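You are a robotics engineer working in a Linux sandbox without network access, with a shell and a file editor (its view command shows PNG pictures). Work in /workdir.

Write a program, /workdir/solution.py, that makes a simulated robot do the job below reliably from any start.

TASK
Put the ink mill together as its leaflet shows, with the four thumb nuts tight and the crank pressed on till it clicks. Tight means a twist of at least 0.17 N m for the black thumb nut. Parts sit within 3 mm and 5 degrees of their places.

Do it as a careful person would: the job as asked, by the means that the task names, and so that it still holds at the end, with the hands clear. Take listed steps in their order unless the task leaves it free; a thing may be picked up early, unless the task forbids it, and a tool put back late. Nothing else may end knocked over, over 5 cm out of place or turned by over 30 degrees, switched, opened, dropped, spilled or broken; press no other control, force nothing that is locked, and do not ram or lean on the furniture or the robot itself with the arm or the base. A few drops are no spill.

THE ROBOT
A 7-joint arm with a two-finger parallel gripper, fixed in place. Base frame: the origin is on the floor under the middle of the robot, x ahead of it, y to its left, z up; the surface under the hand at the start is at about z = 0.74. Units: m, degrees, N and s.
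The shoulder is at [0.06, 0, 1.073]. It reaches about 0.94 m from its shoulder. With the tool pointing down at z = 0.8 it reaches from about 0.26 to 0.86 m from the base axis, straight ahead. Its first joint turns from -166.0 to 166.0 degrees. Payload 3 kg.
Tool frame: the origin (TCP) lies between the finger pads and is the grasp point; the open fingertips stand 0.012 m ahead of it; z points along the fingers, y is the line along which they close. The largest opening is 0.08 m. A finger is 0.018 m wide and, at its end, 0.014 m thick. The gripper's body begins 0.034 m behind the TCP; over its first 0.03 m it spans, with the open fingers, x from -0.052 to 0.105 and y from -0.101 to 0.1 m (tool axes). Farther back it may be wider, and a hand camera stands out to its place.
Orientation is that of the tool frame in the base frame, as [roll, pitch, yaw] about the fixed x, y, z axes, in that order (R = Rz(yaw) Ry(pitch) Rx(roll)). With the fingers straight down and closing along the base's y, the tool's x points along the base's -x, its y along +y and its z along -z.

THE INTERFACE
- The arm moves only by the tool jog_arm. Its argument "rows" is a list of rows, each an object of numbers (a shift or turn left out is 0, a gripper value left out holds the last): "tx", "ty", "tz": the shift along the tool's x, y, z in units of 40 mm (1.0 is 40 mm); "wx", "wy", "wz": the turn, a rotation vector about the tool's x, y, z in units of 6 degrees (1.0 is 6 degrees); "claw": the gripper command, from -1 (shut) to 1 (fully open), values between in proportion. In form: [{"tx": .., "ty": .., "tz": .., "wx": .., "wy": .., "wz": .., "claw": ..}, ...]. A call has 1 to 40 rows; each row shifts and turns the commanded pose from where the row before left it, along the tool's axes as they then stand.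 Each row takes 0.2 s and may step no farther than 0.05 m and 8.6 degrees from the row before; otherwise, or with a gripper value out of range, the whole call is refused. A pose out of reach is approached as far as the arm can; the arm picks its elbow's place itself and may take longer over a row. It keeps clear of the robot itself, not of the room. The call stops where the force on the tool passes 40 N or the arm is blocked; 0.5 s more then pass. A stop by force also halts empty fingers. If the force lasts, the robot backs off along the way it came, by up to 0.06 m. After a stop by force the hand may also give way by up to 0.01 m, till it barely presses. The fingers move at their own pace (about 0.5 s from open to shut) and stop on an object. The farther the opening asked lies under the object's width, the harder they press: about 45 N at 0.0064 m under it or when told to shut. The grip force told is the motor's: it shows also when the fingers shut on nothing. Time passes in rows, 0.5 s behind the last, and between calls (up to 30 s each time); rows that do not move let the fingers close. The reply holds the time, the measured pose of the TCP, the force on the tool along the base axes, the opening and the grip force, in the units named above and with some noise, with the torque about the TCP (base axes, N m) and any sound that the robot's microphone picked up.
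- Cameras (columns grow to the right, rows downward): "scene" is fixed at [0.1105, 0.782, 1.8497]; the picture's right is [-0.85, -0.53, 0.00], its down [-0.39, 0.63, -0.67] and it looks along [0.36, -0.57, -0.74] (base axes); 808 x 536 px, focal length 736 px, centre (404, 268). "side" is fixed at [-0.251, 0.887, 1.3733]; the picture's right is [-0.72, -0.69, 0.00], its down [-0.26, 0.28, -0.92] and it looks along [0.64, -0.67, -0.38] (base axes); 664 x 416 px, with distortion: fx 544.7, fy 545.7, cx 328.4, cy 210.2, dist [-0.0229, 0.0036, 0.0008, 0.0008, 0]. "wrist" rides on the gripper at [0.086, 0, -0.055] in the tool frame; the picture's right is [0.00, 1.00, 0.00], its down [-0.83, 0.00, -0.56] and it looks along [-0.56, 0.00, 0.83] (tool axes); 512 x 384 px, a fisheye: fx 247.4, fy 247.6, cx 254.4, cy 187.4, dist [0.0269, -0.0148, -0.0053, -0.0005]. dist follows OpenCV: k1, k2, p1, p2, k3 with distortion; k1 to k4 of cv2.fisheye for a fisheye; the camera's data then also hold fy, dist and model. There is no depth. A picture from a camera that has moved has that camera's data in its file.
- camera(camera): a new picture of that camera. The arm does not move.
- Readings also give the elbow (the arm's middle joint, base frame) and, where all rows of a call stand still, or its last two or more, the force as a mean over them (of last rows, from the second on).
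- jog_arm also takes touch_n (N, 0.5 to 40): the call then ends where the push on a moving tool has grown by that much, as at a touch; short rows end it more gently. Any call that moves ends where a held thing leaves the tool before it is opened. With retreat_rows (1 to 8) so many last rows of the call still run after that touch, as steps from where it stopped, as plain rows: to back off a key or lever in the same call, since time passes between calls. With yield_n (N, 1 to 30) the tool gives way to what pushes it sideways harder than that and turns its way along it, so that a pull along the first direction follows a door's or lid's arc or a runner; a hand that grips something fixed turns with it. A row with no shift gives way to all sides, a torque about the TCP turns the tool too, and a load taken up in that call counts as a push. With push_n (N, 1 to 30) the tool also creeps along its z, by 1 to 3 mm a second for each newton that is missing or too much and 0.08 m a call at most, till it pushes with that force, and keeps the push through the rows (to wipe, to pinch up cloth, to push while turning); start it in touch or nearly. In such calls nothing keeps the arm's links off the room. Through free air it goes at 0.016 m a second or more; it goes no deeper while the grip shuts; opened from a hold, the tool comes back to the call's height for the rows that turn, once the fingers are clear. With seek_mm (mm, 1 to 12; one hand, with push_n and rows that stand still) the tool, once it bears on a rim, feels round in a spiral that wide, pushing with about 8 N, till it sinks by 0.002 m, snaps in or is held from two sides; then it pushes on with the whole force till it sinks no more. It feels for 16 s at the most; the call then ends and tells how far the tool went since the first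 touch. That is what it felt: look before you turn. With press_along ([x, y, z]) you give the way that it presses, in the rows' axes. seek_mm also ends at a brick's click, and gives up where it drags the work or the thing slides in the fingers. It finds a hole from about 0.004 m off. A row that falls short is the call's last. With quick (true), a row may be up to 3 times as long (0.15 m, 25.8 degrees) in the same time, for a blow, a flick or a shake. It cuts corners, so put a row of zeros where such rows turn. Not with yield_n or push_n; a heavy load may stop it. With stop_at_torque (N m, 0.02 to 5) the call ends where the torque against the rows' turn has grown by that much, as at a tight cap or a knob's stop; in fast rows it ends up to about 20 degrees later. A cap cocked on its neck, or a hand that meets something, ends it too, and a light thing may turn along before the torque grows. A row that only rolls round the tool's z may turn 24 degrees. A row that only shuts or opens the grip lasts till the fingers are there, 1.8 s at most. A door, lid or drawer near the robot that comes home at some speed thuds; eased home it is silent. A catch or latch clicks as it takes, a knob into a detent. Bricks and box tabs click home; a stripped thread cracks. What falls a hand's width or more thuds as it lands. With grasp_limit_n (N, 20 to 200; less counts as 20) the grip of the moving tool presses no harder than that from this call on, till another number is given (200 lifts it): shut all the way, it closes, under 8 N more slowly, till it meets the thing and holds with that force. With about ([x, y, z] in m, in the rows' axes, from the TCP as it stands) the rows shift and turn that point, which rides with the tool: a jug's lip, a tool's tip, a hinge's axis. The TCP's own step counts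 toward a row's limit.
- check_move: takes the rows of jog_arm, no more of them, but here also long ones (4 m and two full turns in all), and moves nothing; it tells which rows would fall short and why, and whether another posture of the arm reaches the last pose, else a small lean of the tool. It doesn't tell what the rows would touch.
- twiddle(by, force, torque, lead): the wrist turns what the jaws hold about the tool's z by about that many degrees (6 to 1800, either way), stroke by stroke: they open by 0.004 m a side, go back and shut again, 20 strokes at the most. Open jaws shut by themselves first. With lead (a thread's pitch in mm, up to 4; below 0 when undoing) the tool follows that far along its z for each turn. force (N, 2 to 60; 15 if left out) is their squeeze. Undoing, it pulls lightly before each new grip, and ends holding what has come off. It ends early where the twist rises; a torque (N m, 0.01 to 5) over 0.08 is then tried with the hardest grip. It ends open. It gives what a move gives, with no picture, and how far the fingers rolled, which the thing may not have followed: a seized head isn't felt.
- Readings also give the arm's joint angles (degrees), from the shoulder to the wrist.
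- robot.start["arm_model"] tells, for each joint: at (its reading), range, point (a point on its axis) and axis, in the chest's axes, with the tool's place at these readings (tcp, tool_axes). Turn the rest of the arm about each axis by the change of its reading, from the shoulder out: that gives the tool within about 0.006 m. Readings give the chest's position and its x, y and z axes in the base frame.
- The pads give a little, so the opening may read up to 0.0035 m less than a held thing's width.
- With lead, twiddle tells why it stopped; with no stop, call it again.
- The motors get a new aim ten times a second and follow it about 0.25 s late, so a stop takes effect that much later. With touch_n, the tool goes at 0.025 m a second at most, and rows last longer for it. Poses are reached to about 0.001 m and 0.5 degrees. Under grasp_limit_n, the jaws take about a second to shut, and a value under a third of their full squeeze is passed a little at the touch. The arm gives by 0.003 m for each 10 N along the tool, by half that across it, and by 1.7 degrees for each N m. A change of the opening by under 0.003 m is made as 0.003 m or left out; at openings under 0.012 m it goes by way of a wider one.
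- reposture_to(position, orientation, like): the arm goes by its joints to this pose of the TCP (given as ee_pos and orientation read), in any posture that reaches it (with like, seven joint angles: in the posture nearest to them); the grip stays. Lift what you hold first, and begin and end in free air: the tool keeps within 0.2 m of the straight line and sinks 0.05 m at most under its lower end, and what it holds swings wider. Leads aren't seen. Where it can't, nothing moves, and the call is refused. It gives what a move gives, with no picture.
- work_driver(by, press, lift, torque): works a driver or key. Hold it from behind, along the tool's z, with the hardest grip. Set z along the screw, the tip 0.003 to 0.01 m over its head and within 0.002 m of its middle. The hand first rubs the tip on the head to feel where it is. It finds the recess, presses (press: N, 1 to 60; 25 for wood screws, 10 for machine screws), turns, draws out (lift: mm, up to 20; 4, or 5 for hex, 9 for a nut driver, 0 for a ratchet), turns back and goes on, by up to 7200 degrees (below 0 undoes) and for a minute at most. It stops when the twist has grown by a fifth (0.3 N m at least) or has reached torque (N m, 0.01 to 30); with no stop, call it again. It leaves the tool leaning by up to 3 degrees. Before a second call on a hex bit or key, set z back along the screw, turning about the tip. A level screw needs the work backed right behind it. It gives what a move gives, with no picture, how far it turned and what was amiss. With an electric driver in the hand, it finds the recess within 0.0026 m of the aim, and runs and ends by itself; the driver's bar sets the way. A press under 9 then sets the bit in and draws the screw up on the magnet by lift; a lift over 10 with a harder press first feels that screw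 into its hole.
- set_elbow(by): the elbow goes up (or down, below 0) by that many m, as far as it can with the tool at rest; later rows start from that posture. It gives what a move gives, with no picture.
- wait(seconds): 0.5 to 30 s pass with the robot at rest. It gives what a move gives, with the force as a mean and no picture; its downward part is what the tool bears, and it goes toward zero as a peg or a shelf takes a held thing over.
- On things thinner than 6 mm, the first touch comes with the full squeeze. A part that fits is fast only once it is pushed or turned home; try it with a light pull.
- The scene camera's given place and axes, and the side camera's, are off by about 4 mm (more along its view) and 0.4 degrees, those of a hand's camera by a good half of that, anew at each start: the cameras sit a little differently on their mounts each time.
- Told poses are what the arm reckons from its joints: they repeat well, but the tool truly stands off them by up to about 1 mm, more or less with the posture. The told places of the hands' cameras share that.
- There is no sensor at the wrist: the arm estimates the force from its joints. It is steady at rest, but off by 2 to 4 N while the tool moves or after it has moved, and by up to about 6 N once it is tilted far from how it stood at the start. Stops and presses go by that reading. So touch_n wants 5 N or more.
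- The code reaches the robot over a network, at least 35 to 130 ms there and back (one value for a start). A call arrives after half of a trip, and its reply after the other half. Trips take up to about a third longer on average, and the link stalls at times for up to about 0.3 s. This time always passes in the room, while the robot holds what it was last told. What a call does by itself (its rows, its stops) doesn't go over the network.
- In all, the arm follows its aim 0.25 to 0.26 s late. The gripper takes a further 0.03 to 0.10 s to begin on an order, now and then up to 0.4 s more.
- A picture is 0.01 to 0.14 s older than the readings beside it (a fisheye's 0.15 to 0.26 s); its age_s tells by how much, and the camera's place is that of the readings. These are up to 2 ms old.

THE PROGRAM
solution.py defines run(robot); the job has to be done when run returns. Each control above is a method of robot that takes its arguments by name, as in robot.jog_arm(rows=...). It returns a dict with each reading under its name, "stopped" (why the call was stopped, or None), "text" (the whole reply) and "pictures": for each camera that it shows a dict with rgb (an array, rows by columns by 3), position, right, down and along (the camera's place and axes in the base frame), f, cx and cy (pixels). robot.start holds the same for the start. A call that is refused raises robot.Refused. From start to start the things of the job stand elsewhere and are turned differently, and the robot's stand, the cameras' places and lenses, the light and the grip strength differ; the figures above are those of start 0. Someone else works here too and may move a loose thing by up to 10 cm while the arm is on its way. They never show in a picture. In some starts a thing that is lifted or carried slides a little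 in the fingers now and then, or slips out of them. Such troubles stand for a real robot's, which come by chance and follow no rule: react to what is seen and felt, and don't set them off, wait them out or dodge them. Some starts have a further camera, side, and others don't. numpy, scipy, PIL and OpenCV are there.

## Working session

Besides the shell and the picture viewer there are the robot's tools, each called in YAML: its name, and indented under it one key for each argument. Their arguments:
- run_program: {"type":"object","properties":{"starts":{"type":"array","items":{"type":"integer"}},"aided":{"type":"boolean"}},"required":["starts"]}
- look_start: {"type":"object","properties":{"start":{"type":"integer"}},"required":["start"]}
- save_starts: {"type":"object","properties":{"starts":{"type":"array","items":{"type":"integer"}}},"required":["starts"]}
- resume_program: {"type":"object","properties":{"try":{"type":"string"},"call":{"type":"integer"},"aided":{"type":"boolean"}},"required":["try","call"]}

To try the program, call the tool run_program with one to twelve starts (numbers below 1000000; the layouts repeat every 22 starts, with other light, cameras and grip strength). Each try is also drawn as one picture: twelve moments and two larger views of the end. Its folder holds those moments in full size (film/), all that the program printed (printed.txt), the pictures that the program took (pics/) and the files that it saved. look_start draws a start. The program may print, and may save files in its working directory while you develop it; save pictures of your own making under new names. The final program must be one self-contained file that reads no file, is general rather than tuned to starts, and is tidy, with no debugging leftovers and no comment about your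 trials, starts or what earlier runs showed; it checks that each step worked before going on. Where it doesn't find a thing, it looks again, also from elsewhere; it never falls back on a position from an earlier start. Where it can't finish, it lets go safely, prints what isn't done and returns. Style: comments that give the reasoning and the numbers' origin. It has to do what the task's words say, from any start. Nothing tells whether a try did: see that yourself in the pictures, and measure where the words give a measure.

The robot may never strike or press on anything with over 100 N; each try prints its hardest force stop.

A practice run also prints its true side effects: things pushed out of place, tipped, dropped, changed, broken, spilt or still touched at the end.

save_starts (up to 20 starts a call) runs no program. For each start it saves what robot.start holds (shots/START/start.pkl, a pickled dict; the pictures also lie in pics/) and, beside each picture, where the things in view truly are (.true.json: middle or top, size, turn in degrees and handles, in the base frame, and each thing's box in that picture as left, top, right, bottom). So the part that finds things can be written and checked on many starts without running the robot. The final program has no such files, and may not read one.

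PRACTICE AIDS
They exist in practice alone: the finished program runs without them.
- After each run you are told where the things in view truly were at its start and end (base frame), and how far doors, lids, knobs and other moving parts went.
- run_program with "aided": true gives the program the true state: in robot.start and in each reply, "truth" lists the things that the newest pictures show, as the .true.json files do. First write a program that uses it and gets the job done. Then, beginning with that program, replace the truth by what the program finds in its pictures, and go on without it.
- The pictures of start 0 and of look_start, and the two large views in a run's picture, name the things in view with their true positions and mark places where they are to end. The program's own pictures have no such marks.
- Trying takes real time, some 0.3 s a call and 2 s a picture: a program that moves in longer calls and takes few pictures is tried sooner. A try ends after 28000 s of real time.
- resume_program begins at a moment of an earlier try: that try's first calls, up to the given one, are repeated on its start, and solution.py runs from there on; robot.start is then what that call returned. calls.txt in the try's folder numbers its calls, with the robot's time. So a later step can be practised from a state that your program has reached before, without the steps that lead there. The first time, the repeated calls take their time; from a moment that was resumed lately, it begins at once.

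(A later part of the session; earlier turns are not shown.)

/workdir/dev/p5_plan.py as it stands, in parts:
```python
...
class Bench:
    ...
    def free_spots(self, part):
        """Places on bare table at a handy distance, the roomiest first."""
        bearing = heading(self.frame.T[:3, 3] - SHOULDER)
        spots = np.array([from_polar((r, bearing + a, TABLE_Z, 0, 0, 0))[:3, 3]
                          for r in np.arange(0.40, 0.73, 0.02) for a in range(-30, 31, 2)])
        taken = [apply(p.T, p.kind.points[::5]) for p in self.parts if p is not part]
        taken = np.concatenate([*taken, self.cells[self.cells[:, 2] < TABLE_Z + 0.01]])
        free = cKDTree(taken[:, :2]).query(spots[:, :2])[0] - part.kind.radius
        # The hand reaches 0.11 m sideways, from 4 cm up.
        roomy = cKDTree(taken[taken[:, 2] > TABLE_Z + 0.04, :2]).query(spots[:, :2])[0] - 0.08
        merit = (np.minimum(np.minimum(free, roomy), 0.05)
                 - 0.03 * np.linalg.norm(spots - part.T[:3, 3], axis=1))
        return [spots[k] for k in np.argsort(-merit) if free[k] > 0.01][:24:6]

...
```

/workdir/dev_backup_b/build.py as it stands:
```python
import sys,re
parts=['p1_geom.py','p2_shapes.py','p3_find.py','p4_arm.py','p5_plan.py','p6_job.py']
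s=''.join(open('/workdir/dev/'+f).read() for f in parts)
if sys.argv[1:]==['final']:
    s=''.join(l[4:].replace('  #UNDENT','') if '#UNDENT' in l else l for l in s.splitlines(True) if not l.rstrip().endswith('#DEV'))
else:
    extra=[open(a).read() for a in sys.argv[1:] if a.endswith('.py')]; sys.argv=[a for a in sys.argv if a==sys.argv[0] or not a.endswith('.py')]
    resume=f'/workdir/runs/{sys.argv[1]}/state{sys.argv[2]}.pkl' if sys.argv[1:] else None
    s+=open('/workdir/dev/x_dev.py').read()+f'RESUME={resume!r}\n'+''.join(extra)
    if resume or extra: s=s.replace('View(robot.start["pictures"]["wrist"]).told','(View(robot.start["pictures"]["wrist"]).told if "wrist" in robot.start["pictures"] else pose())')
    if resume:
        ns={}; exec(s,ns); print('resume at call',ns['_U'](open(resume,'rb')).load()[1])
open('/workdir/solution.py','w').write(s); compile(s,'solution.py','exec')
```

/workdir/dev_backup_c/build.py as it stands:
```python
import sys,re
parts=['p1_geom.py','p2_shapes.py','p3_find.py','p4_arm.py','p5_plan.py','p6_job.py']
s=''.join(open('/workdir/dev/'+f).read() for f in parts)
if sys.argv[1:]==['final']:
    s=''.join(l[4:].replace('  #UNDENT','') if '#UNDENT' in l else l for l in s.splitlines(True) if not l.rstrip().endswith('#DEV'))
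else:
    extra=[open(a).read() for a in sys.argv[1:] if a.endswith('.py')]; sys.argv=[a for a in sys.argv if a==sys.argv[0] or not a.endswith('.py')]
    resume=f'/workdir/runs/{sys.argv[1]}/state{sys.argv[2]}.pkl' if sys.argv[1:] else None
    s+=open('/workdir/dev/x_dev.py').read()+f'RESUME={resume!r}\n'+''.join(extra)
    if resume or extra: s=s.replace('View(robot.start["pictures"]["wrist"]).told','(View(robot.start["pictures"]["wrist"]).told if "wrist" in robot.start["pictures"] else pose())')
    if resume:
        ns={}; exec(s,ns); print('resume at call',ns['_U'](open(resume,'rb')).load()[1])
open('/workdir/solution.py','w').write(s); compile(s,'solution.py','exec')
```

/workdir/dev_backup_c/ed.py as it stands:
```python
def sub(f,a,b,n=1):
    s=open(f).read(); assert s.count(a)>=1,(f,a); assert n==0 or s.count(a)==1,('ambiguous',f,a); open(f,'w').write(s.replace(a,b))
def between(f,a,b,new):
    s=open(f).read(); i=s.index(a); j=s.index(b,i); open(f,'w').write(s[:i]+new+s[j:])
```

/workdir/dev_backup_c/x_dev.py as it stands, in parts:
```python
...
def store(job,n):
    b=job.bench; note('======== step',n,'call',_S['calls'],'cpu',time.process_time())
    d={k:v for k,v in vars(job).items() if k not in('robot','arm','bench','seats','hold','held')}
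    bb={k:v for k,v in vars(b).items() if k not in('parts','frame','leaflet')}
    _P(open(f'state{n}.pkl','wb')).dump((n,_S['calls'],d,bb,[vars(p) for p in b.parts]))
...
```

```bash
cd /workdir/dev; sed -i "s/if k not in('robot','arm','bench','seats','hold','held')/if k not in('robot','arm','bench','seats','hold','held','put_in')/" x_dev.py; python build.py inj_drop.py; cat p1_geom.py p2_shapes.py | head -420
```

```text
import contextlib
import dataclasses
import functools
import itertools

import cv2
import numpy as np
from scipy.spatial import ConvexHull, cKDTree
from scipy.spatial.transform import Rotation

MM = 0.001
EX, EY, EZ = np.eye(3)


# ---------------------------------------------------------------- poses

def unit(v):
    v = np.asarray(v, float)
    return v / np.sqrt((v * v).sum(-1, keepdims=True) + 1e-24)


def cross(a, b):
    return np.array([a[1] * b[2] - a[2] * b[1], a[2] * b[0] - a[0] * b[2], a[0] * b[1] - a[1] * b[0]])


def pose(p=(0, 0, 0), R=None):
    T = np.eye(4)
    T[:3, 3] = p
    if R is not None:
        T[:3, :3] = R
    return T


def shift(x=0.0, y=0.0, z=0.0):
    return pose((x, y, z))


def raised(T, height):
    return shift(z=height) @ T


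def turn(axis, degrees):
    return pose(R=Rotation.from_rotvec(unit(axis) * degrees, degrees=True).as_matrix())


def about(point, R):
    """The turn R, made about a point instead of the origin."""
    return pose(point) @ R @ pose(-point)


def inv(T):
    return pose(-T[:3, :3].T @ T[:3, 3], T[:3, :3].T)


def apply(T, points):
    return np.asarray(points, float) @ T[:3, :3].T + T[:3, 3]


def motion(x):
    """The pose given by six numbers: a shift (m) and a rotation vector (rad)."""
    return pose(x[:3], Rotation.from_rotvec(x[3:6]).as_matrix())


def numbers(T):
    return np.r_[T[:3, 3], Rotation.from_matrix(T[:3, :3]).as_rotvec()]


def gap(A, B):
    """How far two poses lie apart, in m and in degrees."""
    x = numbers(inv(A) @ B)
    return np.linalg.norm(x[:3]), np.degrees(np.linalg.norm(x[3:]))


def alike(A, B, metres, degrees):
    return bool(np.all(np.array(gap(A, B)) < (metres, degrees)))


def angle(a, b):
    return np.degrees(np.arccos(np.clip(unit(a) @ unit(b), -1, 1)))


def heading(v):
    return np.degrees(np.arctan2(v[1], v[0]))


def across(v):
    """Two unit vectors square to v and to each other."""
    a = unit(cross(v, EZ if abs(unit(v)[2]) < 0.9 else EX))
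    return a, cross(unit(v), a)


# ---------------------------------------------------------------- shapes

class Shape:
    """A rigid thing: convex solids, and the edges by which a camera knows it.

    It is built from measures in mm and kept in m. What is added takes the
    `colour` and the `lip` that are set then. A lip is a rounded edge round the
    z axis, which shows only where one of its two faces is turned from the eye:
    1 if they face up and outward, -1 if up and inward, or down and outward.
    """

    def __init__(self, spacing=1.5, colour=None):
        self.spacing, self.colour, self.lip = spacing * MM, colour, 0
        self.solids, self.colours, self.rods, self._edges = [], [], [], []

    def hull(self, corners):
        corners = np.array(corners, float) * MM
        planes = ConvexHull(corners).equations
        planes = planes[np.sort(np.unique(planes.round(7), axis=0, return_index=True)[1])]
        self.solids.append((corners, planes))
        self.colours.append(self.colour)

    def line(self, a, b, crease=False):
        a, b = np.array(a, float) * MM, np.array(b, float) * MM
        n = max(1, int(np.linalg.norm(b - a) / self.spacing + 0.3))
        points = a + np.outer((np.arange(n) + 0.5) / n, b - a)
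        self._edges.append((points, np.tile(unit(b - a), (n, 1)), [crease] * n, [self.lip] * n))

    def arc(self, centre, u, v, radius, start=0, end=360):
        n = max(2, int(np.radians(end - start) * radius * MM / min(self.spacing, MM) + 0.3))
        a = np.radians(start + (end - start) * (np.arange(n) + 0.5) / n)[:, None]
        points = (np.array(centre) + radius * (np.cos(a) * u + np.sin(a) * v)) * MM
        self._edges.append((points, np.cos(a) * v - np.sin(a) * u, [False] * n, [self.lip] * n))

    def box(self, x, y, z, edges=True):
        corners = np.array(list(itertools.product(x, y, z)), float)
        self.hull(corners)
        for i, j in itertools.combinations(range(8), 2):
            if edges and i ^ j in (1, 2, 4):
                self.line(corners[i], corners[j], crease=True)

    def rod(self, a, b, ra, rb=None, rims=(0, 1)):
        a, b, rb = np.array(a, float), np.array(b, float), ra if rb is None else rb
        u, v = across(b - a)
        ring = np.array([np.cos(t) * u + np.sin(t) * v for t in np.arange(16) * np.pi / 8])
        self.hull(np.r_[a + ra * ring, b + rb * ring])
        self.rods.append((a * MM, b * MM, ra * MM, rb * MM))
        for k in rims:
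            self.arc((a, b)[k], u, v, (ra, rb)[k])

    def done(self):
        """Finishes the shape. Seams between flush boxes are no edges and are dropped."""
        self.corners = np.concatenate([c for c, _ in self.solids])
        self.centres = np.array([c.mean(0) for c, _ in self.solids])
        self.radii = np.array([np.linalg.norm(c - c.mean(0), axis=1).max() for c, _ in self.solids])
        self.middle = (self.corners.min(0) + self.corners.max(0)) / 2
        self.radius = np.linalg.norm(self.corners - self.middle, axis=1).max()
        if self._edges:
            points, tangents, crease, lip = (np.concatenate(a) for a in zip(*self._edges))
            u, v = np.roll(tangents, 1, axis=1), np.roll(tangents, 2, axis=1)
            filled = sum(self.depth(points + 0.2 * MM * (i * u + j * v)) > 0
                         for i in (-1, 1) for j in (-1, 1))
            keep = ~crease | (filled % 2 == 1)
            walls = np.cross(tangents, EZ)
            walls *= (lip * np.sign(np.sum(walls * points, axis=1)))[:, None]
            self.points, self.tangents, self.walls = points[keep], tangents[keep], walls[keep]
        return self

    def skin(self, spacing):
        """Points spread over the surface, their outward normals and their colours."""
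        rng = np.random.default_rng(0)
        found = []
        for (corners, _), colour in zip(self.solids, self.colours):
            hull = ConvexHull(corners)
            faces = corners[hull.simplices]
            area = np.linalg.norm(np.cross(*(faces[:, 1:] - faces[:, :1]).swapaxes(0, 1)), axis=1)
            n = int(area.sum() / 2 / spacing ** 2) + 1
            pick = np.searchsorted(np.cumsum(area), (np.arange(n) + 0.5) / n * area.sum())
            points = np.einsum("ni,nij->nj", rng.dirichlet(np.ones(3), n), faces[pick])
            found.append((points, hull.equations[pick, :3], np.full(n, colour, object)))
        points, normals, colours = (np.concatenate(a) for a in zip(*found))
        outer = self.depth(points + 0.3 * MM * normals) < 0
        return points[outer], normals[outer], colours[outer]

    def depth(self, points):
        """How deep points lie inside; below zero, how far outside at least."""
        return np.max([-(p[:, :3] @ points.T + p[:, 3:]).max(0) for _, p in self.solids], axis=0)

    def hides(self, points, eye, grow=-0.12 * MM):
        """Which points the shape, grown by a margin, hides from the eye."""
        hidden = np.zeros(len(points), bool)
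        rays, to = points - eye, self.centres - eye
        ahead = np.maximum(unit(rays) @ to.T, 0)
        near = (to * to).sum(1) - ahead ** 2 < (self.radii + 2 * abs(grow)) ** 2
        for k in np.flatnonzero(near.any(0)):
            some, planes = np.flatnonzero(near[:, k]), self.solids[k][1]
            rate = planes[:, :3] @ rays[some].T + 1e-15
            t = (grow - planes[:, :3] @ eye - planes[:, 3])[:, None] / rate
            enter, leave = np.where(rate < 0, t, 0).max(0), np.where(rate < 0, 1, t).min(0)
            hidden[some] |= np.maximum(enter, 0) < np.minimum(leave, 1)
        return hidden

    def outline(self, eye):
        """Points and tangents of all edges, with the lips and the rods' flanks as the eye sees them."""
        sight = eye - self.points
        sharp = np.sum(self.walls * sight, axis=1) * sight[:, 2] <= 0
        points, tangents = [self.points[sharp]], [self.tangents[sharp]]
        for a, b, ra, rb in self.rods:
            length, axis = np.linalg.norm(b - a), unit(b - a)
            along = (eye - a) @ axis
            away = eye - a - along * axis
            cos = np.clip((ra + (rb - ra) * along / length) / np.linalg.norm(away), -1, 1)
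            n = max(1, int(length / self.spacing + 0.3))
            for side in (-1, 1):
                out = cos * unit(away) + side * np.sqrt(1 - cos ** 2) * cross(axis, unit(away))
                first, last = a + ra * out, b + rb * out
                points.append(first + np.outer((np.arange(n) + 0.5) / n, last - first))
                tangents.append(np.tile(unit(last - first), (n, 1)))
        return np.concatenate(points), np.concatenate(tangents)


# ---------------------------------------------------------------- pictures

class View:
    """A picture with its camera.

    `mount` corrects the camera's told place; `tint` is its colour cast, if that is known.
    """

    def __init__(self, picture, mount=np.eye(4), tint=None):
        self.rgb, self.tint = np.ascontiguousarray(picture["rgb"]), tint
        axes = np.array([picture["right"], picture["down"], picture["along"]], float).T
        self.told = pose(picture["position"], Rotation.from_matrix(axes).as_matrix())
        self.T = self.told @ mount
        self.focal = np.array([picture["f"], picture.get("fy", picture["f"])])
        self.centre = np.array([picture["cx"], picture["cy"]])
        self.fisheye = picture.get("model") == "fisheye"
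        self.dist = np.array(picture.get("dist", np.zeros(5)), float)
        self.size = np.array(self.rgb.shape[1::-1])
        self.cover = []  # posed shapes that stand in this view's way
        self.smooth = cv2.GaussianBlur(self.rgb.astype(np.float32), (0, 0), 0.6)

    @property
    def eye(self):
        return self.T[:3, 3]

    def grid(self, step=1):
        return np.mgrid[0:self.size[0]:step, 0:self.size[1]:step].T

    def _stretch(self, t):
        k = self.dist
        return 1 + t ** 2 * (k[0] + t ** 2 * (k[1] + t ** 2 * (k[2] + t ** 2 * k[3])))

    def pixels(self, q):
        """Pixels of points that are given in the camera's axes."""
        if self.fisheye:
            r = np.maximum(np.hypot(q[..., 0], q[..., 1]), 1e-12)
            t = np.minimum(np.arctan2(r, q[..., 2]), 1.4)
            xy = q[..., :2] * (t * self._stretch(t) / r)[..., None]
        else:
            xy = q[..., :2] / np.maximum(q[..., 2:], 1e-6)
            r2 = np.minimum(np.sum(xy ** 2, axis=-1, keepdims=True), 2)
            xy = xy * (1 + r2 * (self.dist[0] + r2 * self.dist[1]))
        return xy * self.focal + self.centre

    def project(self, points):
        return self.pixels(apply(inv(self.T), points))

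    def rays(self, pixels):
        xy = (np.asarray(pixels, float) - self.centre) / self.focal
        bent = np.maximum(np.linalg.norm(xy, axis=-1, keepdims=True), 1e-9)
        t = bent
        for _ in range(8):
            t = bent / (self._stretch(t) if self.fisheye
                        else 1 + t ** 2 * (self.dist[0] + t ** 2 * self.dist[1]))
        t = t if self.fisheye else np.arctan(t)
        return np.concatenate([xy / bent * np.sin(t), np.cos(t)], axis=-1) @ self.T[:3, :3].T

    def on_level(self, pixels, z):
        rays = self.rays(pixels)
        return self.eye + rays * (z - self.eye[2]) / np.minimum(rays[..., 2:], -1e-3)

    def inside(self, pixels, margin=3):
        ok = np.all((pixels > margin) & (pixels < self.size - 1 - margin), axis=-1)
        if self.fisheye:  # its picture fades to black outside a circle
            ok &= np.linalg.norm(pixels - self.centre, axis=-1) < 1.03 * self.focal[0] - margin
        return ok

    def sample(self, pixels, image=None):
        """Colours (or another image's values) between the pixels."""
        image = self.smooth if image is None else image
        flat = np.asarray(pixels, np.float32).reshape(-1, 2)
        padded = np.zeros((len(flat) // 1024 + 1, 1024, 2), np.float32)
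        padded.reshape(-1, 2)[:len(flat)] = flat
        out = cv2.remap(image, padded, None, cv2.INTER_CUBIC, borderMode=cv2.BORDER_REPLICATE)
        return out.reshape((-1,) + image.shape[2:])[:len(flat)].reshape(
            np.shape(pixels)[:-1] + image.shape[2:])


def covered(view, points, cover, grow=0.0):
    """Which points lie behind one of the posed shapes in `cover`."""
    hidden = np.zeros(len(points), bool)
    if cover and len(points):
        to = np.array([apply(T, shape.middle) for shape, T in cover]) - view.eye
        off = (to * to).sum(1) - np.maximum(unit(points - view.eye) @ to.T, 0).max(0) ** 2
        for (shape, T), miss in zip(cover, off):
            if miss < (shape.radius + 2 * abs(grow)) ** 2:
                back = inv(T)
                hidden |= shape.hides(apply(back, points), apply(back, view.eye), grow)
    return hidden


class Edges:
    """The visible edges of a posed shape, matched to the edges in a picture.

    Each edge point looks along its normal for a steep change of colour, up to
    `reach` pixels away. With a long reach the points first agree on one shift
    of the whole outline, so that each doesn't run to an edge of its own.
    """

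    def __init__(self, view, shape, T, reach, cover=()):
        eye = apply(inv(T), view.eye)
        points, tangents = shape.outline(eye)
        world = apply(T, points)
        at = view.project(world)
        keep = np.flatnonzero(view.inside(at, 4))
        keep = keep[~shape.hides(points[keep], eye)]
        keep = keep[~covered(view, world[keep], cover, 0.7 * MM)]
        way = view.project(apply(T, points[keep] + 1e-4 * tangents[keep])) - at[keep]
        self.view, self.index, self.points = view, keep, points[keep]
        at, along = at[keep], unit(way)
        self.normals = along[:, ::-1] * [1, -1]

        steps = np.arange(-reach - 1, reach + 1.01, 0.5)
        line = at[:, None] + steps[:, None] * self.normals[:, None]
        profile = np.mean([view.sample(line + s * along[:, None]) for s in (-1.5, 0, 1.5)], axis=0)
        slope = np.linalg.norm(profile[:, 2:] - profile[:, :-2], axis=2)
        steps = steps[2:-2]
        left, mid, right = slope[:, :-2], slope[:, 1:-1], slope[:, 2:]
        expected, width = np.zeros((len(at), 1)), 0.6 * reach
        if reach > 4 and len(at):
            shifts = np.mgrid[-reach:reach + 1, -reach:reach + 1].reshape(2, -1)
            shifts = shifts[:, np.hypot(*shifts) <= reach]
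            some = slice(None, None, len(at) // 400 + 1)
            votes = cv2.GaussianBlur(mid[some] / (mid[some] + 20), (7, 1), 0.15 * reach)
            column = np.rint(2 * (self.normals[some] @ shifts + reach - 0.5)).astype(int)
            votes = np.take_along_axis(votes, column.clip(0, len(steps) - 1), axis=1).sum(0)
            agreed = shifts[:, np.argmax(votes * (1 - 0.08 * (np.hypot(*shifts) / reach) ** 2))]
            expected, width = (self.normals @ agreed)[:, None], 0.35 * reach
        merit = np.where((mid > left) & (mid >= right), np.sqrt(mid), 0)
        merit = merit * np.exp(-0.5 * ((steps - expected) / width) ** 2)
        best = (np.arange(len(at)), merit.argmax(1))
        bend = np.minimum(left[best] - 2 * mid[best] + right[best], -1e-6)
        self.offset = steps[best[1]] + np.clip(0.25 * (left[best] - right[best]) / bend, -0.3, 0.3)
        self.found = at + self.offset[:, None] * self.normals
        self.strength = np.where(merit[best] > 0, mid[best], 0)

        # Grain gives slopes of about 4. An edge seen end-on tells little, and
        # two edges that lie nearer together than the blur pull at each other.
        self.weight = self.strength ** 2 / (self.strength ** 2 + 8.0 ** 2)
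        scale = 1e-4 * view.focal[0] / np.linalg.norm(world[keep] - view.eye, axis=1)
        self.share = np.minimum(np.linalg.norm(way, axis=1) / scale, 1)
        if len(at):
            i, j = cKDTree(at).query_pairs(4.0, output_type="ndarray").T
            apart = np.abs(np.sum((at[i] - at[j]) * self.normals[i], axis=1))
            crowded = (apart > 0.6) & (apart < 3) & (np.abs(np.sum(along[i] * along[j], 1)) > 0.8)
            self.share[np.unique(np.r_[i[crowded], j[crowded]])] *= 0.15
        self.weight *= self.share

    def misses(self, T, camera=None, points=None):
        """Pixels by which the edges of the shape at T miss those found."""
        camera = self.view.T if camera is None else camera
        at = self.view.pixels(apply(inv(camera) @ T, self.points if points is None else points))
        return np.sum((at - self.found) * self.normals, axis=1)

    def support(self, T):
        """The share of the edges that the picture bears out."""
        hit = (np.abs(self.misses(T)) < 1.0) & (self.strength > 6)
        return np.sum(self.share * hit) / max(np.sum(self.share), 1e-9)


def solve(misses, weight, x, spread, scale, rounds=4):
    """Robust least squares. `spread` is how far each unknown is expected from zero.

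    Neighbouring edge points share their errors, so each counts as good to one pixel only.
    """
    x, spread = np.array(x, float), np.asarray(spread, float)
    r = misses(x)
    J = np.array([(misses(x + 1e-6 * e) - r) / 1e-6 for e in np.eye(len(x))]).T
    for _ in range(rounds):
        w = weight / (1 + (r / scale) ** 2) ** 2
        step = -np.linalg.solve(J.T @ (w[:, None] * J) + np.diag(spread ** -2),
                                J.T @ (w * r) + x / spread ** 2)
        x, r = x + step, r + J @ step
    return x


# ---------------------------------------------------------------- the mill
# Measures are in mm, taken from close pictures of the parts. The mill's axes:
# x from the dish to the back, y toward the gears, z up; the origin lies on the
# table amid the four studs. Each part is drawn turned as it sits in the mill.

WALL_Y, STUD_X, PITCH = 54, 66, 37  # the walls' middles, the studs, slot to slot
BASE_TOP, SLOT_FLOOR, WALL_TOP, STUD_TOP = 12, 46, 68, 89
AXLE_Z, BAR_HEIGHT, GUARD_Y = 61.7, 12, 78
BAR_TOP = WALL_TOP + BAR_HEIGHT
SIDES = (-1, 1)


def span(side, a, b):
    return sorted((side * a, side * b))


def frame_shape():
    s = Shape(2.0, "green")
    base, floor, top = BASE_TOP - 2, SLOT_FLOOR - 1, WALL_TOP - 1  # rounded edges look lower
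    s.box((-81.5, 81.5), (-65.6, 91.3), (0, base))
    for k in SIDES:
        wall = span(k, WALL_Y - 3.9, WALL_Y + 3.9)
        s.box((-57.4, 57.4), wall, (base, floor))
        for j in SIDES:
            s.box(span(j, 9.4, PITCH - 9.4), wall, (floor, top))
            s.box(span(j, PITCH + 9.4, 57.4), wall, (floor, top))
            s.box(span(j, 57.4, 74.6), span(k, WALL_Y - 6.7, WALL_Y + 6.7), (base, top))
    s.colour = None
    for k in SIDES:
        s.rod((k * STUD_X, GUARD_Y, base), (k * STUD_X, GUARD_Y, 30.5), 2, rims=(1,))
        for j in SIDES:
            s.rod((j * STUD_X, k * WALL_Y, top), (j * STUD_X, k * WALL_Y, STUD_TOP - 1), 2.9)
```

run_program:
  starts: [51,47,50,45]

```text
start 51: the program crashed; ended at 541 s after 251 calls; force stops 0; side effects: mill roller is still touched; mill guard was dropped, not set down; mill dish was dropped, not set down; mill bar was dropped, not set down; mill hopper was dropped, not set down; picture: runs/025_start51/film.png
truly, at the start (base frame, m): blue catch dish middle [0.822, -0.019, 0.748], turned -61.0 degrees; brass bearing block middle [0.825, 0.375, 0.751], turned 106.0 degrees; brass bearing block middle [0.515, 0.468, 0.751], turned -44.0 degrees; brass bearing block middle [0.355, 0.491, 0.751], turned -106.0 degrees; brass bearing block middle [0.342, 0.596, 0.751], turned 48.0 degrees; brass bearing block middle [0.754, 0.455, 0.751], turned -43.0 degrees; brass bearing block middle [0.344, 0.422, 0.751], turned 138.0 degrees; white roller middle [0.773, 0.174, 0.764], turned -135.0 degrees; white roller middle [0.861, 0.261, 0.764], turned -135.0 degrees; grey drive roller middle [0.821, 0.21, 0.764], turned 44.0 degrees; cap bar middle [0.48, 0.409, 0.751], turned -155.0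 degrees; cap bar middle [0.652, 0.515, 0.751], turned -100.0 degrees; copper hopper middle [0.518, 0.613, 0.758], turned -44.0 degrees; red gear guard middle [0.927, 0.096, 0.777], turned -70.0 degrees; black thumb nut middle [0.193, 0.525, 0.748], turned -3.0 degrees; black thumb nut middle [0.48, 0.551, 0.748], turned 144.0 degrees
truly, at the end (base frame, m): blue catch dish middle [0.258, 0.348, 0.748], turned -16.0 degrees; brass bearing block middle [0.825, 0.375, 0.751], turned 106.0 degrees; brass bearing block middle [0.431, 0.449, 0.751], turned -25.0 degrees; brass bearing block middle [0.355, 0.491, 0.751], turned -106.0 degrees; brass bearing block middle [0.342, 0.596, 0.751], turned 48.0 degrees; brass bearing block middle [0.754, 0.455, 0.751], turned -43.0 degrees; brass bearing block middle [0.579, 0.021, 0.751], turned 138.0 degrees; white roller middle [0.773, 0.175, 0.804], turned -135.0 degrees; white roller middle [0.862, 0.261, 0.764], turned -135.0 degrees; grey drive roller middle [0.821, 0.21, 0.764], turned 44.0 degrees; cap bar middle [0.569, 0.11, 0.751], turned 119.0 degrees; cap bar middle [0.652, 0.515, 0.751], turned -100.0 degrees; copper hopper middle [0.485, 0.175, 0.758], turned -53.0 degrees; red gear guard middle [0.399, 0.249, 0.777], turned -54.0 degrees; black thumb nut middle [0.193, 0.525, 0.748], turned -3.0 degrees; black thumb nut middle [0.502, 0.002, 0.748], turned 144.0 degrees
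Traceback (most recent call last):
  File "solution.py", line 2101, in run
    if experiment(job, steps):  #DEV
       ~~~~~~~~~~^^^^^^^^^^^^
  File "solution.py", line 2196, in experiment
    try: job.fill(steps[n])
         ~~~~~~~~^^^^^^^^^^
  File "solution.py", line 2070, in fill
    return self.put_in(seat, direct.goal)
           ~~~~~~~~~~~^^^^^^^^^^^^^^^^^^^
  File "solution.py", line 2182, in put_in
    spot=bench.free_spots(part)[0]
         ~~~~~~~~~~~~~~~~~~~~~~^^^
IndexError: list index out of range

start 47: the program crashed; ended at 411 s after 158 calls; force stops 0; side effects: mill bar is still touched; picture: runs/025_start47/film.png
truly, at the start (base frame, m): blue catch dish middle [0.432, -0.414, 0.748], turned -43.0 degrees; brass bearing block middle [0.533, 0.023, 0.751], turned 41.0 degrees; brass bearing block middle [0.666, 0.084, 0.751], turned -31.0 degrees; brass bearing block middle [0.486, 0.181, 0.751], turned -54.0 degrees; brass bearing block middle [0.548, -0.199, 0.751], turned 159.0 degrees; brass bearing block middle [0.713, -0.267, 0.751], turned -72.0 degrees; brass bearing block middle [0.589, 0.231, 0.751], turned -137.0 degrees; white roller middle [0.6, -0.361, 0.764], turned 159.0 degrees; white roller middle [0.715, -0.406, 0.764], turned 159.0 degrees; grey drive roller middle [0.652, -0.39, 0.764], turned -22.0 degrees; cap bar middle [0.493, -0.191, 0.751], turned 166.0 degrees; cap bar middle [0.759, 0.032, 0.751], turned -2.0 degrees; copper hopper middle [0.47, -0.059, 0.758], turned -19.0 degrees; red gear guard middle [0.69, -0.559, 0.777], turned -123.0 degrees; black thumb nut middle [0.736, 0.193, 0.748], turned 130.0 degrees; black thumb nut middle [0.608, 0.036, 0.748], turned -3.0 degrees
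truly, at the end (base frame, m): blue catch dish middle [0.432, -0.414, 0.748], turned -43.0 degrees; brass bearing block middle [0.533, 0.023, 0.751], turned 41.0 degrees; brass bearing block middle [0.666, 0.084, 0.751], turned -31.0 degrees; brass bearing block middle [0.486, 0.181, 0.751], turned -54.0 degrees; brass bearing block middle [0.548, -0.199, 0.751], turned 159.0 degrees; brass bearing block middle [0.713, -0.267, 0.751], turned -72.0 degrees; brass bearing block middle [0.589, 0.231, 0.751], turned -137.0 degrees; white roller middle [0.6, -0.361, 0.764], turned 159.0 degrees; white roller middle [0.715, -0.406, 0.764], turned 159.0 degrees; grey drive roller middle [0.652, -0.39, 0.764], turned -22.0 degrees; cap bar middle [0.493, -0.192, 0.791], turned 166.0 degrees; cap bar middle [0.759, 0.032, 0.751], turned -2.0 degrees; copper hopper middle [0.47, -0.059, 0.758], turned -19.0 degrees; red gear guard middle [0.35, -0.276, 0.777], turned -82.0 degrees; black thumb nut middle [0.736, 0.193, 0.748], turned 130.0 degrees; black thumb nut middle [0.608, 0.036, 0.748], turned -3.0 degrees
Traceback (most recent call last):
  File "solution.py", line 2101, in run
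    if experiment(job, steps):  #DEV
       ~~~~~~~~~~^^^^^^^^^^^^
  File "solution.py", line 2196, in experiment
    try: job.fill(steps[n])
         ~~~~~~~~^^^^^^^^^^
  File "solution.py", line 2070, in fill
    return self.put_in(seat, direct.goal)
           ~~~~~~~~~~~^^^^^^^^^^^^^^^^^^^
  File "solution.py", line 2182, in put_in
    spot=bench.free_spots(part)[0]
         ~~~~~~~~~~~~~~~~~~~~~~^^^
IndexError: list index out of range

start 50: the program crashed; ended at 76 s after 33 calls; force stops 0; side effects: mill guard is still touched; picture: runs/025_start50/film.png
truly, at the start (base frame, m): blue catch dish middle [0.467, -0.242, 0.748], turned 144.0 degrees; brass bearing block middle [0.574, -0.229, 0.751], turned -32.0 degrees; brass bearing block middle [0.78, -0.02, 0.751], turned 103.0 degrees; brass bearing block middle [0.772, 0.083, 0.751], turned -141.0 degrees; brass bearing block middle [0.386, 0.091, 0.751], turned -41.0 degrees; brass bearing block middle [0.506, 0.133, 0.751], turned 136.0 degrees; brass bearing block middle [0.518, -0.107, 0.751], turned -67.0 degrees; white roller middle [0.644, -0.318, 0.764], turned -162.0 degrees; white roller middle [0.762, -0.28, 0.764], turned -162.0 degrees; grey drive roller middle [0.703, -0.307, 0.764], turned 18.0 degrees; cap bar middle [0.518, -0.015, 0.751], turned -60.0 degrees; cap bar middle [0.638, 0.139, 0.751], turned 0.0 degrees; copper hopper middle [0.714, 0.274, 0.758], turned 100.0 degrees; red gear guard middle [0.694, -0.454, 0.777], turned -110.0 degrees; black thumb nut middle [0.526, 0.309, 0.748], turned 17.0 degrees; black thumb nut middle [0.626, 0.35, 0.748], turned -41.0 degrees
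truly, at the end (base frame, m): blue catch dish middle [0.467, -0.242, 0.748], turned 144.0 degrees; brass bearing block middle [0.574, -0.229, 0.751], turned -32.0 degrees; brass bearing block middle [0.78, -0.02, 0.751], turned 103.0 degrees; brass bearing block middle [0.772, 0.083, 0.751], turned -141.0 degrees; brass bearing block middle [0.386, 0.091, 0.751], turned -41.0 degrees; brass bearing block middle [0.506, 0.133, 0.751], turned 136.0 degrees; brass bearing block middle [0.518, -0.107, 0.751], turned -67.0 degrees; white roller middle [0.644, -0.318, 0.764], turned -162.0 degrees; white roller middle [0.762, -0.28, 0.764], turned -162.0 degrees; grey drive roller middle [0.703, -0.307, 0.764], turned 18.0 degrees; cap bar middle [0.518, -0.015, 0.751], turned -60.0 degrees; cap bar middle [0.638, 0.139, 0.751], turned 0.0 degrees; copper hopper middle [0.714, 0.274, 0.758], turned 100.0 degrees; red gear guard middle [0.694, -0.454, 0.817], turned -110.0 degrees; black thumb nut middle [0.526, 0.309, 0.748], turned 17.0 degrees; black thumb nut middle [0.626, 0.35, 0.748], turned -41.0 degrees
Traceback (most recent call last):
  File "solution.py", line 2101, in run
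    if experiment(job, steps):  #DEV
       ~~~~~~~~~~^^^^^^^^^^^^
  File "solution.py", line 2196, in experiment
    try: job.fill(steps[n])
         ~~~~~~~~^^^^^^^^^^
  File "solution.py", line 2070, in fill
    return self.put_in(seat, direct.goal)
           ~~~~~~~~~~~^^^^^^^^^^^^^^^^^^^
  File "solution.py", line 2182, in put_in
    spot=bench.free_spots(part)[0]
         ~~~~~~~~~~~~~~~~~~~~~~^^^
IndexError: list index out of range

start 45: the program crashed; ended at 704 s after 311 calls; force stops 0; side effects: mill roller is still touched; mill dish was dropped, not set down; mill bar was dropped, not set down; mill hopper was dropped, not set down; mill guard was dropped, not set down; picture: runs/025_start45/film.png
truly, at the start (base frame, m): blue catch dish middle [0.586, -0.326, 0.748], turned -108.0 degrees; brass bearing block middle [0.764, 0.345, 0.751], turned -3.0 degrees; brass bearing block middle [0.571, -0.168, 0.751], turned 139.0 degrees; brass bearing block middle [0.589, 0.049, 0.751], turned 119.0 degrees; brass bearing block middle [0.71, -0.179, 0.751], turned -44.0 degrees; brass bearing block middle [0.855, 0.04, 0.751], turned -168.0 degrees; brass bearing block middle [0.711, 0.081, 0.751], turned 91.0 degrees; white roller middle [0.724, -0.295, 0.764], turned -170.0 degrees; white roller middle [0.847, -0.274, 0.764], turned -170.0 degrees; grey drive roller middle [0.784, -0.293, 0.764], turned 9.0 degrees; cap bar middle [0.448, 0.292, 0.751], turned 9.0 degrees; cap bar middle [0.591, -0.06, 0.751], turned -16.0 degrees; copper hopper middle [0.866, 0.254, 0.758], turned 129.0 degrees; red gear guard middle [0.786, -0.449, 0.777], turned -113.0 degrees; black thumb nut middle [0.458, 0.121, 0.748], turned -157.0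 degrees; black thumb nut middle [0.666, 0.356, 0.748], turned -89.0 degrees
truly, at the end (base frame, m): blue catch dish middle [0.641, -0.423, 0.748], turned -80.0 degrees; brass bearing block middle [0.764, 0.148, 0.751], turned 81.0 degrees; brass bearing block middle [0.571, -0.168, 0.751], turned 139.0 degrees; brass bearing block middle [0.589, 0.049, 0.751], turned 119.0 degrees; brass bearing block middle [0.71, -0.179, 0.751], turned -44.0 degrees; brass bearing block middle [0.855, 0.04, 0.751], turned -168.0 degrees; brass bearing block middle [0.711, 0.081, 0.751], turned 91.0 degrees; white roller middle [0.724, -0.295, 0.804], turned -170.0 degrees; white roller middle [0.847, -0.274, 0.764], turned -170.0 degrees; grey drive roller middle [0.784, -0.293, 0.764], turned 9.0 degrees; cap bar middle [0.727, 0.214, 0.751], turned -68.0 degrees; cap bar middle [0.591, -0.06, 0.751], turned -16.0 degrees; copper hopper middle [0.607, -0.292, 0.758], turned 109.0 degrees; red gear guard middle [0.433, -0.234, 0.777], turned -87.0 degrees; black thumb nut middle [0.501, 0.014, 0.748], turned -158.0 degrees; black thumb nut middle [0.666, 0.356, 0.748], turned -89.0 degrees
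Traceback (most recent call last):
  File "solution.py", line 2101, in run
    if experiment(job, steps):  #DEV
       ~~~~~~~~~~^^^^^^^^^^^^
  File "solution.py", line 2196, in experiment
    try: job.fill(steps[n])
         ~~~~~~~~^^^^^^^^^^
  File "solution.py", line 2070, in fill
    return self.put_in(seat, direct.goal)
           ~~~~~~~~~~~^^^^^^^^^^^^^^^^^^^
  File "solution.py", line 2182, in put_in
    spot=bench.free_spots(part)[0]
         ~~~~~~~~~~~~~~~~~~~~~~^^^
IndexError: list index out of range
```

```bash
cd /workdir/dev; for s in 51 47 45; do echo == $s; grep -E "====|INJECTED|RECOVERED|FAILED|TROUBLE|MISS|studied|# take|survey" ../runs/025_start$s/log.txt | cut -c1-150; done
```

```text
== 51
# ======== step 0 call 22 cpu 22.3
# ======== step 17 call 22 cpu 22.3
# studied guard 0.885 0 [4.4e-10 -3.84e-10 1]
# survey 4.43 0
# take 4.43 True 0.0158 0.03 [0.81 5.2 0.822 2.6 -9.66 15.1] skew 9.48e-16 [-48.7 -3.48e-08 92.1]
# INJECTED drop guard [-0.254 -0.0917 -0.000217]
# MISS it slipped out of the fingers
# studied guard 0.82 0 [-6.51e-10 -6.73e-10 1]
# TROUBLE it slipped out of the fingers
# take 0.00247 True 0.0158 0.03 [0.493 12.6 0.815 0 -0 24] skew 3.06e-16 [3.5e-08 -4.96e-08 75]
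# RECOVERED guard
# studied guard 0.894 0.884 [-0.00145 -0.0154 1]
# ======== step 10 call 69 cpu 38.3
# take 0.302 True 0.0416 0.056 [0.587 44.2 0.766 0 -0 161] skew 9.02e-17 [-1.87e-09 -2.97e-09 25.5]
# INJECTED drop cap bar [-0.289 -0.0327 -0.000215]
# MISS it slipped out of the fingers
# studied cap bar 0.925 0 [-1.01e-11 -5.93e-11 1]
# TROUBLE it slipped out of the fingers
# take 0.302 True 0.0416 0.056 [0.439 16.3 0.765 0 -0 -76.7] skew 1.21e-15 [-8.78e-09 -3.32e-09 25.5]
# RECOVERED cap bar
# studied cap bar 0.877 0 [2.71e-10 -3.43e-10 1]
# ======== step 0 call 104 cpu 44.3
# take 0.302 True 0.054 0.068 [0.762 -1.5 0.761 0 -0 -59.2] skew 1.73e-16 [6.86e-09 -3.49e-09 20.5]
# INJECTED drop dish [-0.306 -0.187 -0.000286]
# MISS it slipped out of the fingers
# studied dish 0.822 0 [-3.7e-10 1.29e-11 1]
# TROUBLE it slipped out of the fingers
# take 0.302 True 0.054 0.068 [0.517 0.015 0.76 0 -0 -15.7] skew 0 [2.16e-09 -7.77e-09 20.5]
# RECOVERED dish
# studied dish 0.785 0.382 [-0.000373 -0.00665 1]
# ======== step 16 call 139 cpu 48.6
# take 0.00247 True 0.044 0.058 [0.765 53.1 0.773 0 -0 83.5] skew 3.18e-15 [2.98e-09 5.5e-09 33]
# INJECTED drop hopper [-0.25 0.000839 -0.000179]
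# MISS it slipped out of the fingers
# studied hopper 0.9 0 [-3.4e-10 -7.93e-12 1]
# TROUBLE it slipped out of the fingers
# take 0.00247 True 0.044 0.058 [0.456 22.6 0.773 0 -0 105] skew 2.82e-16 [-6.88e-09 1.13e-08 33]
# RECOVERED hopper
# studied hopper 0.919 0 [-8.99e-11 -2.31e-10 1]
# ======== step 1 call 174 cpu 55.4
# take 0.512 True 0.0148 0.029 [0.652 45.7 0.755 0 -0 -0.121] skew 3.18e-15 [-1.22e-09 -6.17e-10 15]
# INJECTED drop bearing block [-0.096 0.231 4.29e-06]
# MISS it slipped out of the fingers
# studied bearing block 0.868 0 [-1.44e-11 4.07e-11 1]
# TROUBLE it slipped out of the fingers
# take 0.512 True 0.0148 0.029 [0.509 56 0.755 0 -0 -7.56] skew 1.34e-24 [-2.47e-09 -1.26e-09 15]
# RECOVERED bearing block
# studied bearing block 0.864 0 [1.54e-11 -2.6e-12 1]
# ======== step 12 call 209 cpu 62.3
# take 0.00247 True 0.0234 0.037 [0.555 27.3 0.755 0 -0 92.7] skew 8.48e-07 [2.89e-09 2.14e-07 14.5]
# INJECTED drop thumb nut [-0.0139 0.192 3.84e-05]
# MISS it slipped out of the fingers
# studied thumb nut 0.863 46.5 [-5.7e-13 0.725 0.688]
# TROUBLE it slipped out of the fingers
# take 0.00247 True 0.0234 0.037 [0.693 52.7 0.755 0 -0 -82.7] skew 8.66e-16 [-1.95e-09 -4.45e-11 14.5]
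# RECOVERED thumb nut
# studied thumb nut 0.847 0 [5.93e-11 -4.08e-11 1]
# ======== step 7 call 244 cpu 77.2
# take 1.04 True 0.055 0.069 [0.737 13.2 0.785 0 -0 30.9] skew 0 [-2.69e-11 -1.55e-08 21.5]
== 47
# ======== step 0 call 23 cpu 22.8
# ======== step 17 call 23 cpu 22.8
# studied guard 0.905 0 [5.91e-11 -1.76e-10 1]
# take 1.8 True 0.0158 0.03 [0.842 -41.6 0.817 3.08 -19.8 8.85] skew 9.12e-16 [26.5 -1.47e-08 72.7]
# INJECTED drop guard [-0.318 -0.106 2.7e-05]
# MISS it slipped out of the fingers
# studied guard 0.904 90 [4.41e-10 -1 -3.87e-11]
# TROUBLE it slipped out of the fingers
# survey 7.94 0
# take 7.94 False 0.0134 0.051 [0.378 -43.4 0.761 -40.7 -0.188 99.7] skew 8 [38.3 66.2 49.6]
# studied guard 0.918 90 [-8.69e-10 -1 4.71e-10]
# take 8.36 False 0.0134 0.051 [0.443 -34.3 0.762 -30.7 -3.82 -69.4] skew 8 [-43.3 -66.2 41]
# studied guard 0.919 90 [-9.46e-10 -1 3.1e-10]
# take 9.13 False 0.0134 0.051 [0.446 -34.6 0.763 -40.3 -9.61 117] skew 11.6 [37.6 66.2 53.3]
# TROUBLE the fingers don't get hold of it
# MISS it isn't where it was
# studied guard 0.858 90 [-5.34e-10 -1 2.68e-10]
# TROUBLE it isn't where it was
# survey 8.27 0
# take 8.27 False 0.0134 0.051 [0.295 -24 0.763 -40.9 -6.73 85.4] skew 11.6 [37.6 -66.2 53.3]
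# studied guard 0.884 0 [-4.22e-10 -2.93e-11 1]
# take 0.00214 True 0.0158 0.03 [0.42 -41.7 0.815 0 -0 19.9] skew 0 [2.72e-08 -1.86e-09 75]
# RECOVERED guard
# studied guard 0.881 0 [-5.32e-10 8.32e-11 1]
# ======== step 10 call 151 cpu 119
# take 0.302 True 0.0416 0.056 [0.473 -23.9 0.765 0 -0 10.3] skew 4.63e-17 [-8.48e-09 3.17e-09 25.5]
== 45
# ======== step 0 call 23 cpu 24
# ======== step 17 call 23 cpu 24
# studied guard 0.803 0 [-4e-10 8.83e-11 1]
# take 1.8 True 0.0158 0.03 [0.854 -31.8 0.817 2.84 -19.8 8.17] skew 2.71e-15 [26.5 9.32e-09 72.7]
# INJECTED drop guard [-0.284 -0.165 0.000227]
# MISS it slipped out of the fingers
# studied guard 0.888 90 [-8.99e-10 -1 6.41e-10]
# TROUBLE it slipped out of the fingers
# survey 8.32 0
# take 7.98 False 0.0134 0.051 [0.382 -24.3 0.761 -40.6 -1.33 82.5] skew 8 [38.3 -66.2 49.6]
# studied guard 0.862 0 [-1.4e-10 -5.87e-10 1]
# take 0.0026 True 0.0158 0.03 [0.44 -32.3 0.815 0 -0 64.6] skew 1.7e-15 [7.25e-09 -4.22e-08 75]
# RECOVERED guard
# studied guard 0.873 0 [3.89e-12 3.72e-11 1]
# ======== step 10 call 90 cpu 56.2
# take 0.303 True 0.0416 0.056 [0.486 36.8 0.766 0 -0 152] skew 3.01e-16 [-2.33e-09 2.27e-09 25.5]
# INJECTED drop cap bar [0.00746 0.285 -0.000153]
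# MISS it slipped out of the fingers
# studied cap bar 0.899 0 [-2.38e-10 -2.07e-10 1]
# TROUBLE it slipped out of the fingers
# take 0.303 True 0.0416 0.056 [0.699 17.8 0.765 0 -0 -27] skew 1.02e-17 [-4.73e-09 1.01e-08 25.5]
# RECOVERED cap bar
# studied cap bar 0.802 0.374 [-0.0016 -0.00633 1]
# ======== step 0 call 126 cpu 64.2
# take 0.303 True 0.054 0.068 [0.619 -32 0.761 0 -0 -76.5] skew 5.82e-16 [5.19e-10 -2.26e-09 20.5]
# INJECTED drop dish [-0.239 0.0977 8.14e-05]
# MISS it slipped out of the fingers
# studied dish 0.638 0 [-7.01e-11 3.63e-10 1]
# TROUBLE it slipped out of the fingers
# take 0.303 True 0.054 0.068 [0.416 3.96 0.76 0 -0 -23.7] skew 1.07e-15 [3.58e-09 -1.1e-09 20.5]
# RECOVERED dish
# studied dish 0.613 0.355 [0.00289 0.00547 1]
# ======== step 16 call 162 cpu 70.1
# take 1.8 True 0.044 0.058 [0.846 17.4 0.775 7.3 -18.6 21.4] skew 2.09e-15 [12.1 1.85e-08 33.2]
# INJECTED drop hopper [-0.239 0.0977 8.14e-05]
# MISS it slipped out of the fingers
# studied hopper 0.762 68 [-0.927 -3.83e-11 0.375]
# TROUBLE it slipped out of the fingers
# take 2.88 True 0.044 0.058 [0.448 7.58 0.767 -32.8 37.8 40.9] skew 1.1e-15 [8.2 -7.88e-10 33.1]
# RECOVERED hopper
# studied hopper 0.907 0.275 [-0.00466 0.00114 1]
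# ======== step 1 call 200 cpu 75.1
# take 0.513 True 0.0148 0.029 [0.784 26 0.755 0 -0 60.7] skew 1.74e-17 [-3.78e-10 -4.54e-10 15]
# INJECTED drop bearing block [0.0462 0.219 -0.000147]
# MISS it slipped out of the fingers
# studied bearing block 0.846 0 [6.62e-12 -2.82e-11 1]
# TROUBLE it slipped out of the fingers
# take 0.513 True 0.0148 0.029 [0.717 12.1 0.755 0 -0 -80.9] skew 2.3e-16 [3.11e-09 1.13e-09 15]
# RECOVERED bearing block
# studied bearing block 0.879 0.268 [-0.000182 -0.00467 1]
# ======== step 12 call 235 cpu 86.3
# take 0.0026 True 0.0234 0.037 [0.555 18.5 0.755 0 -0 11.5] skew 1.97e-15 [2.43e-10 -8.57e-10 14.5]
# INJECTED drop thumb nut [-0.0737 0.329 -0.000123]
# MISS it slipped out of the fingers
# TROUBLE it slipped out of the fingers
# take 0.0026 True 0.0234 0.037 [0.415 16.8 0.754 0 -0 -16.9] skew 1.16e-26 [-6.31e-10 -4.3e-11 14.5]
# RECOVERED thumb nut
# studied thumb nut 0.884 0 [1.06e-11 -5.5e-11 1]
# ======== step 7 call 304 cpu 133
# take 1.04 True 0.055 0.069 [0.731 -24.5 0.785 0 -0 33.4] skew 2e-16 [6.66e-13 -1.55e-08 21.5]
```

```bash
cd /workdir/dev; python - <<'E'
from ed import *
sub('p5_plan.py','for a in range(-30, 31, 2)])','for a in range(-40, 41, 2)])')
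E
python build.py
```

```text
(no output)
```

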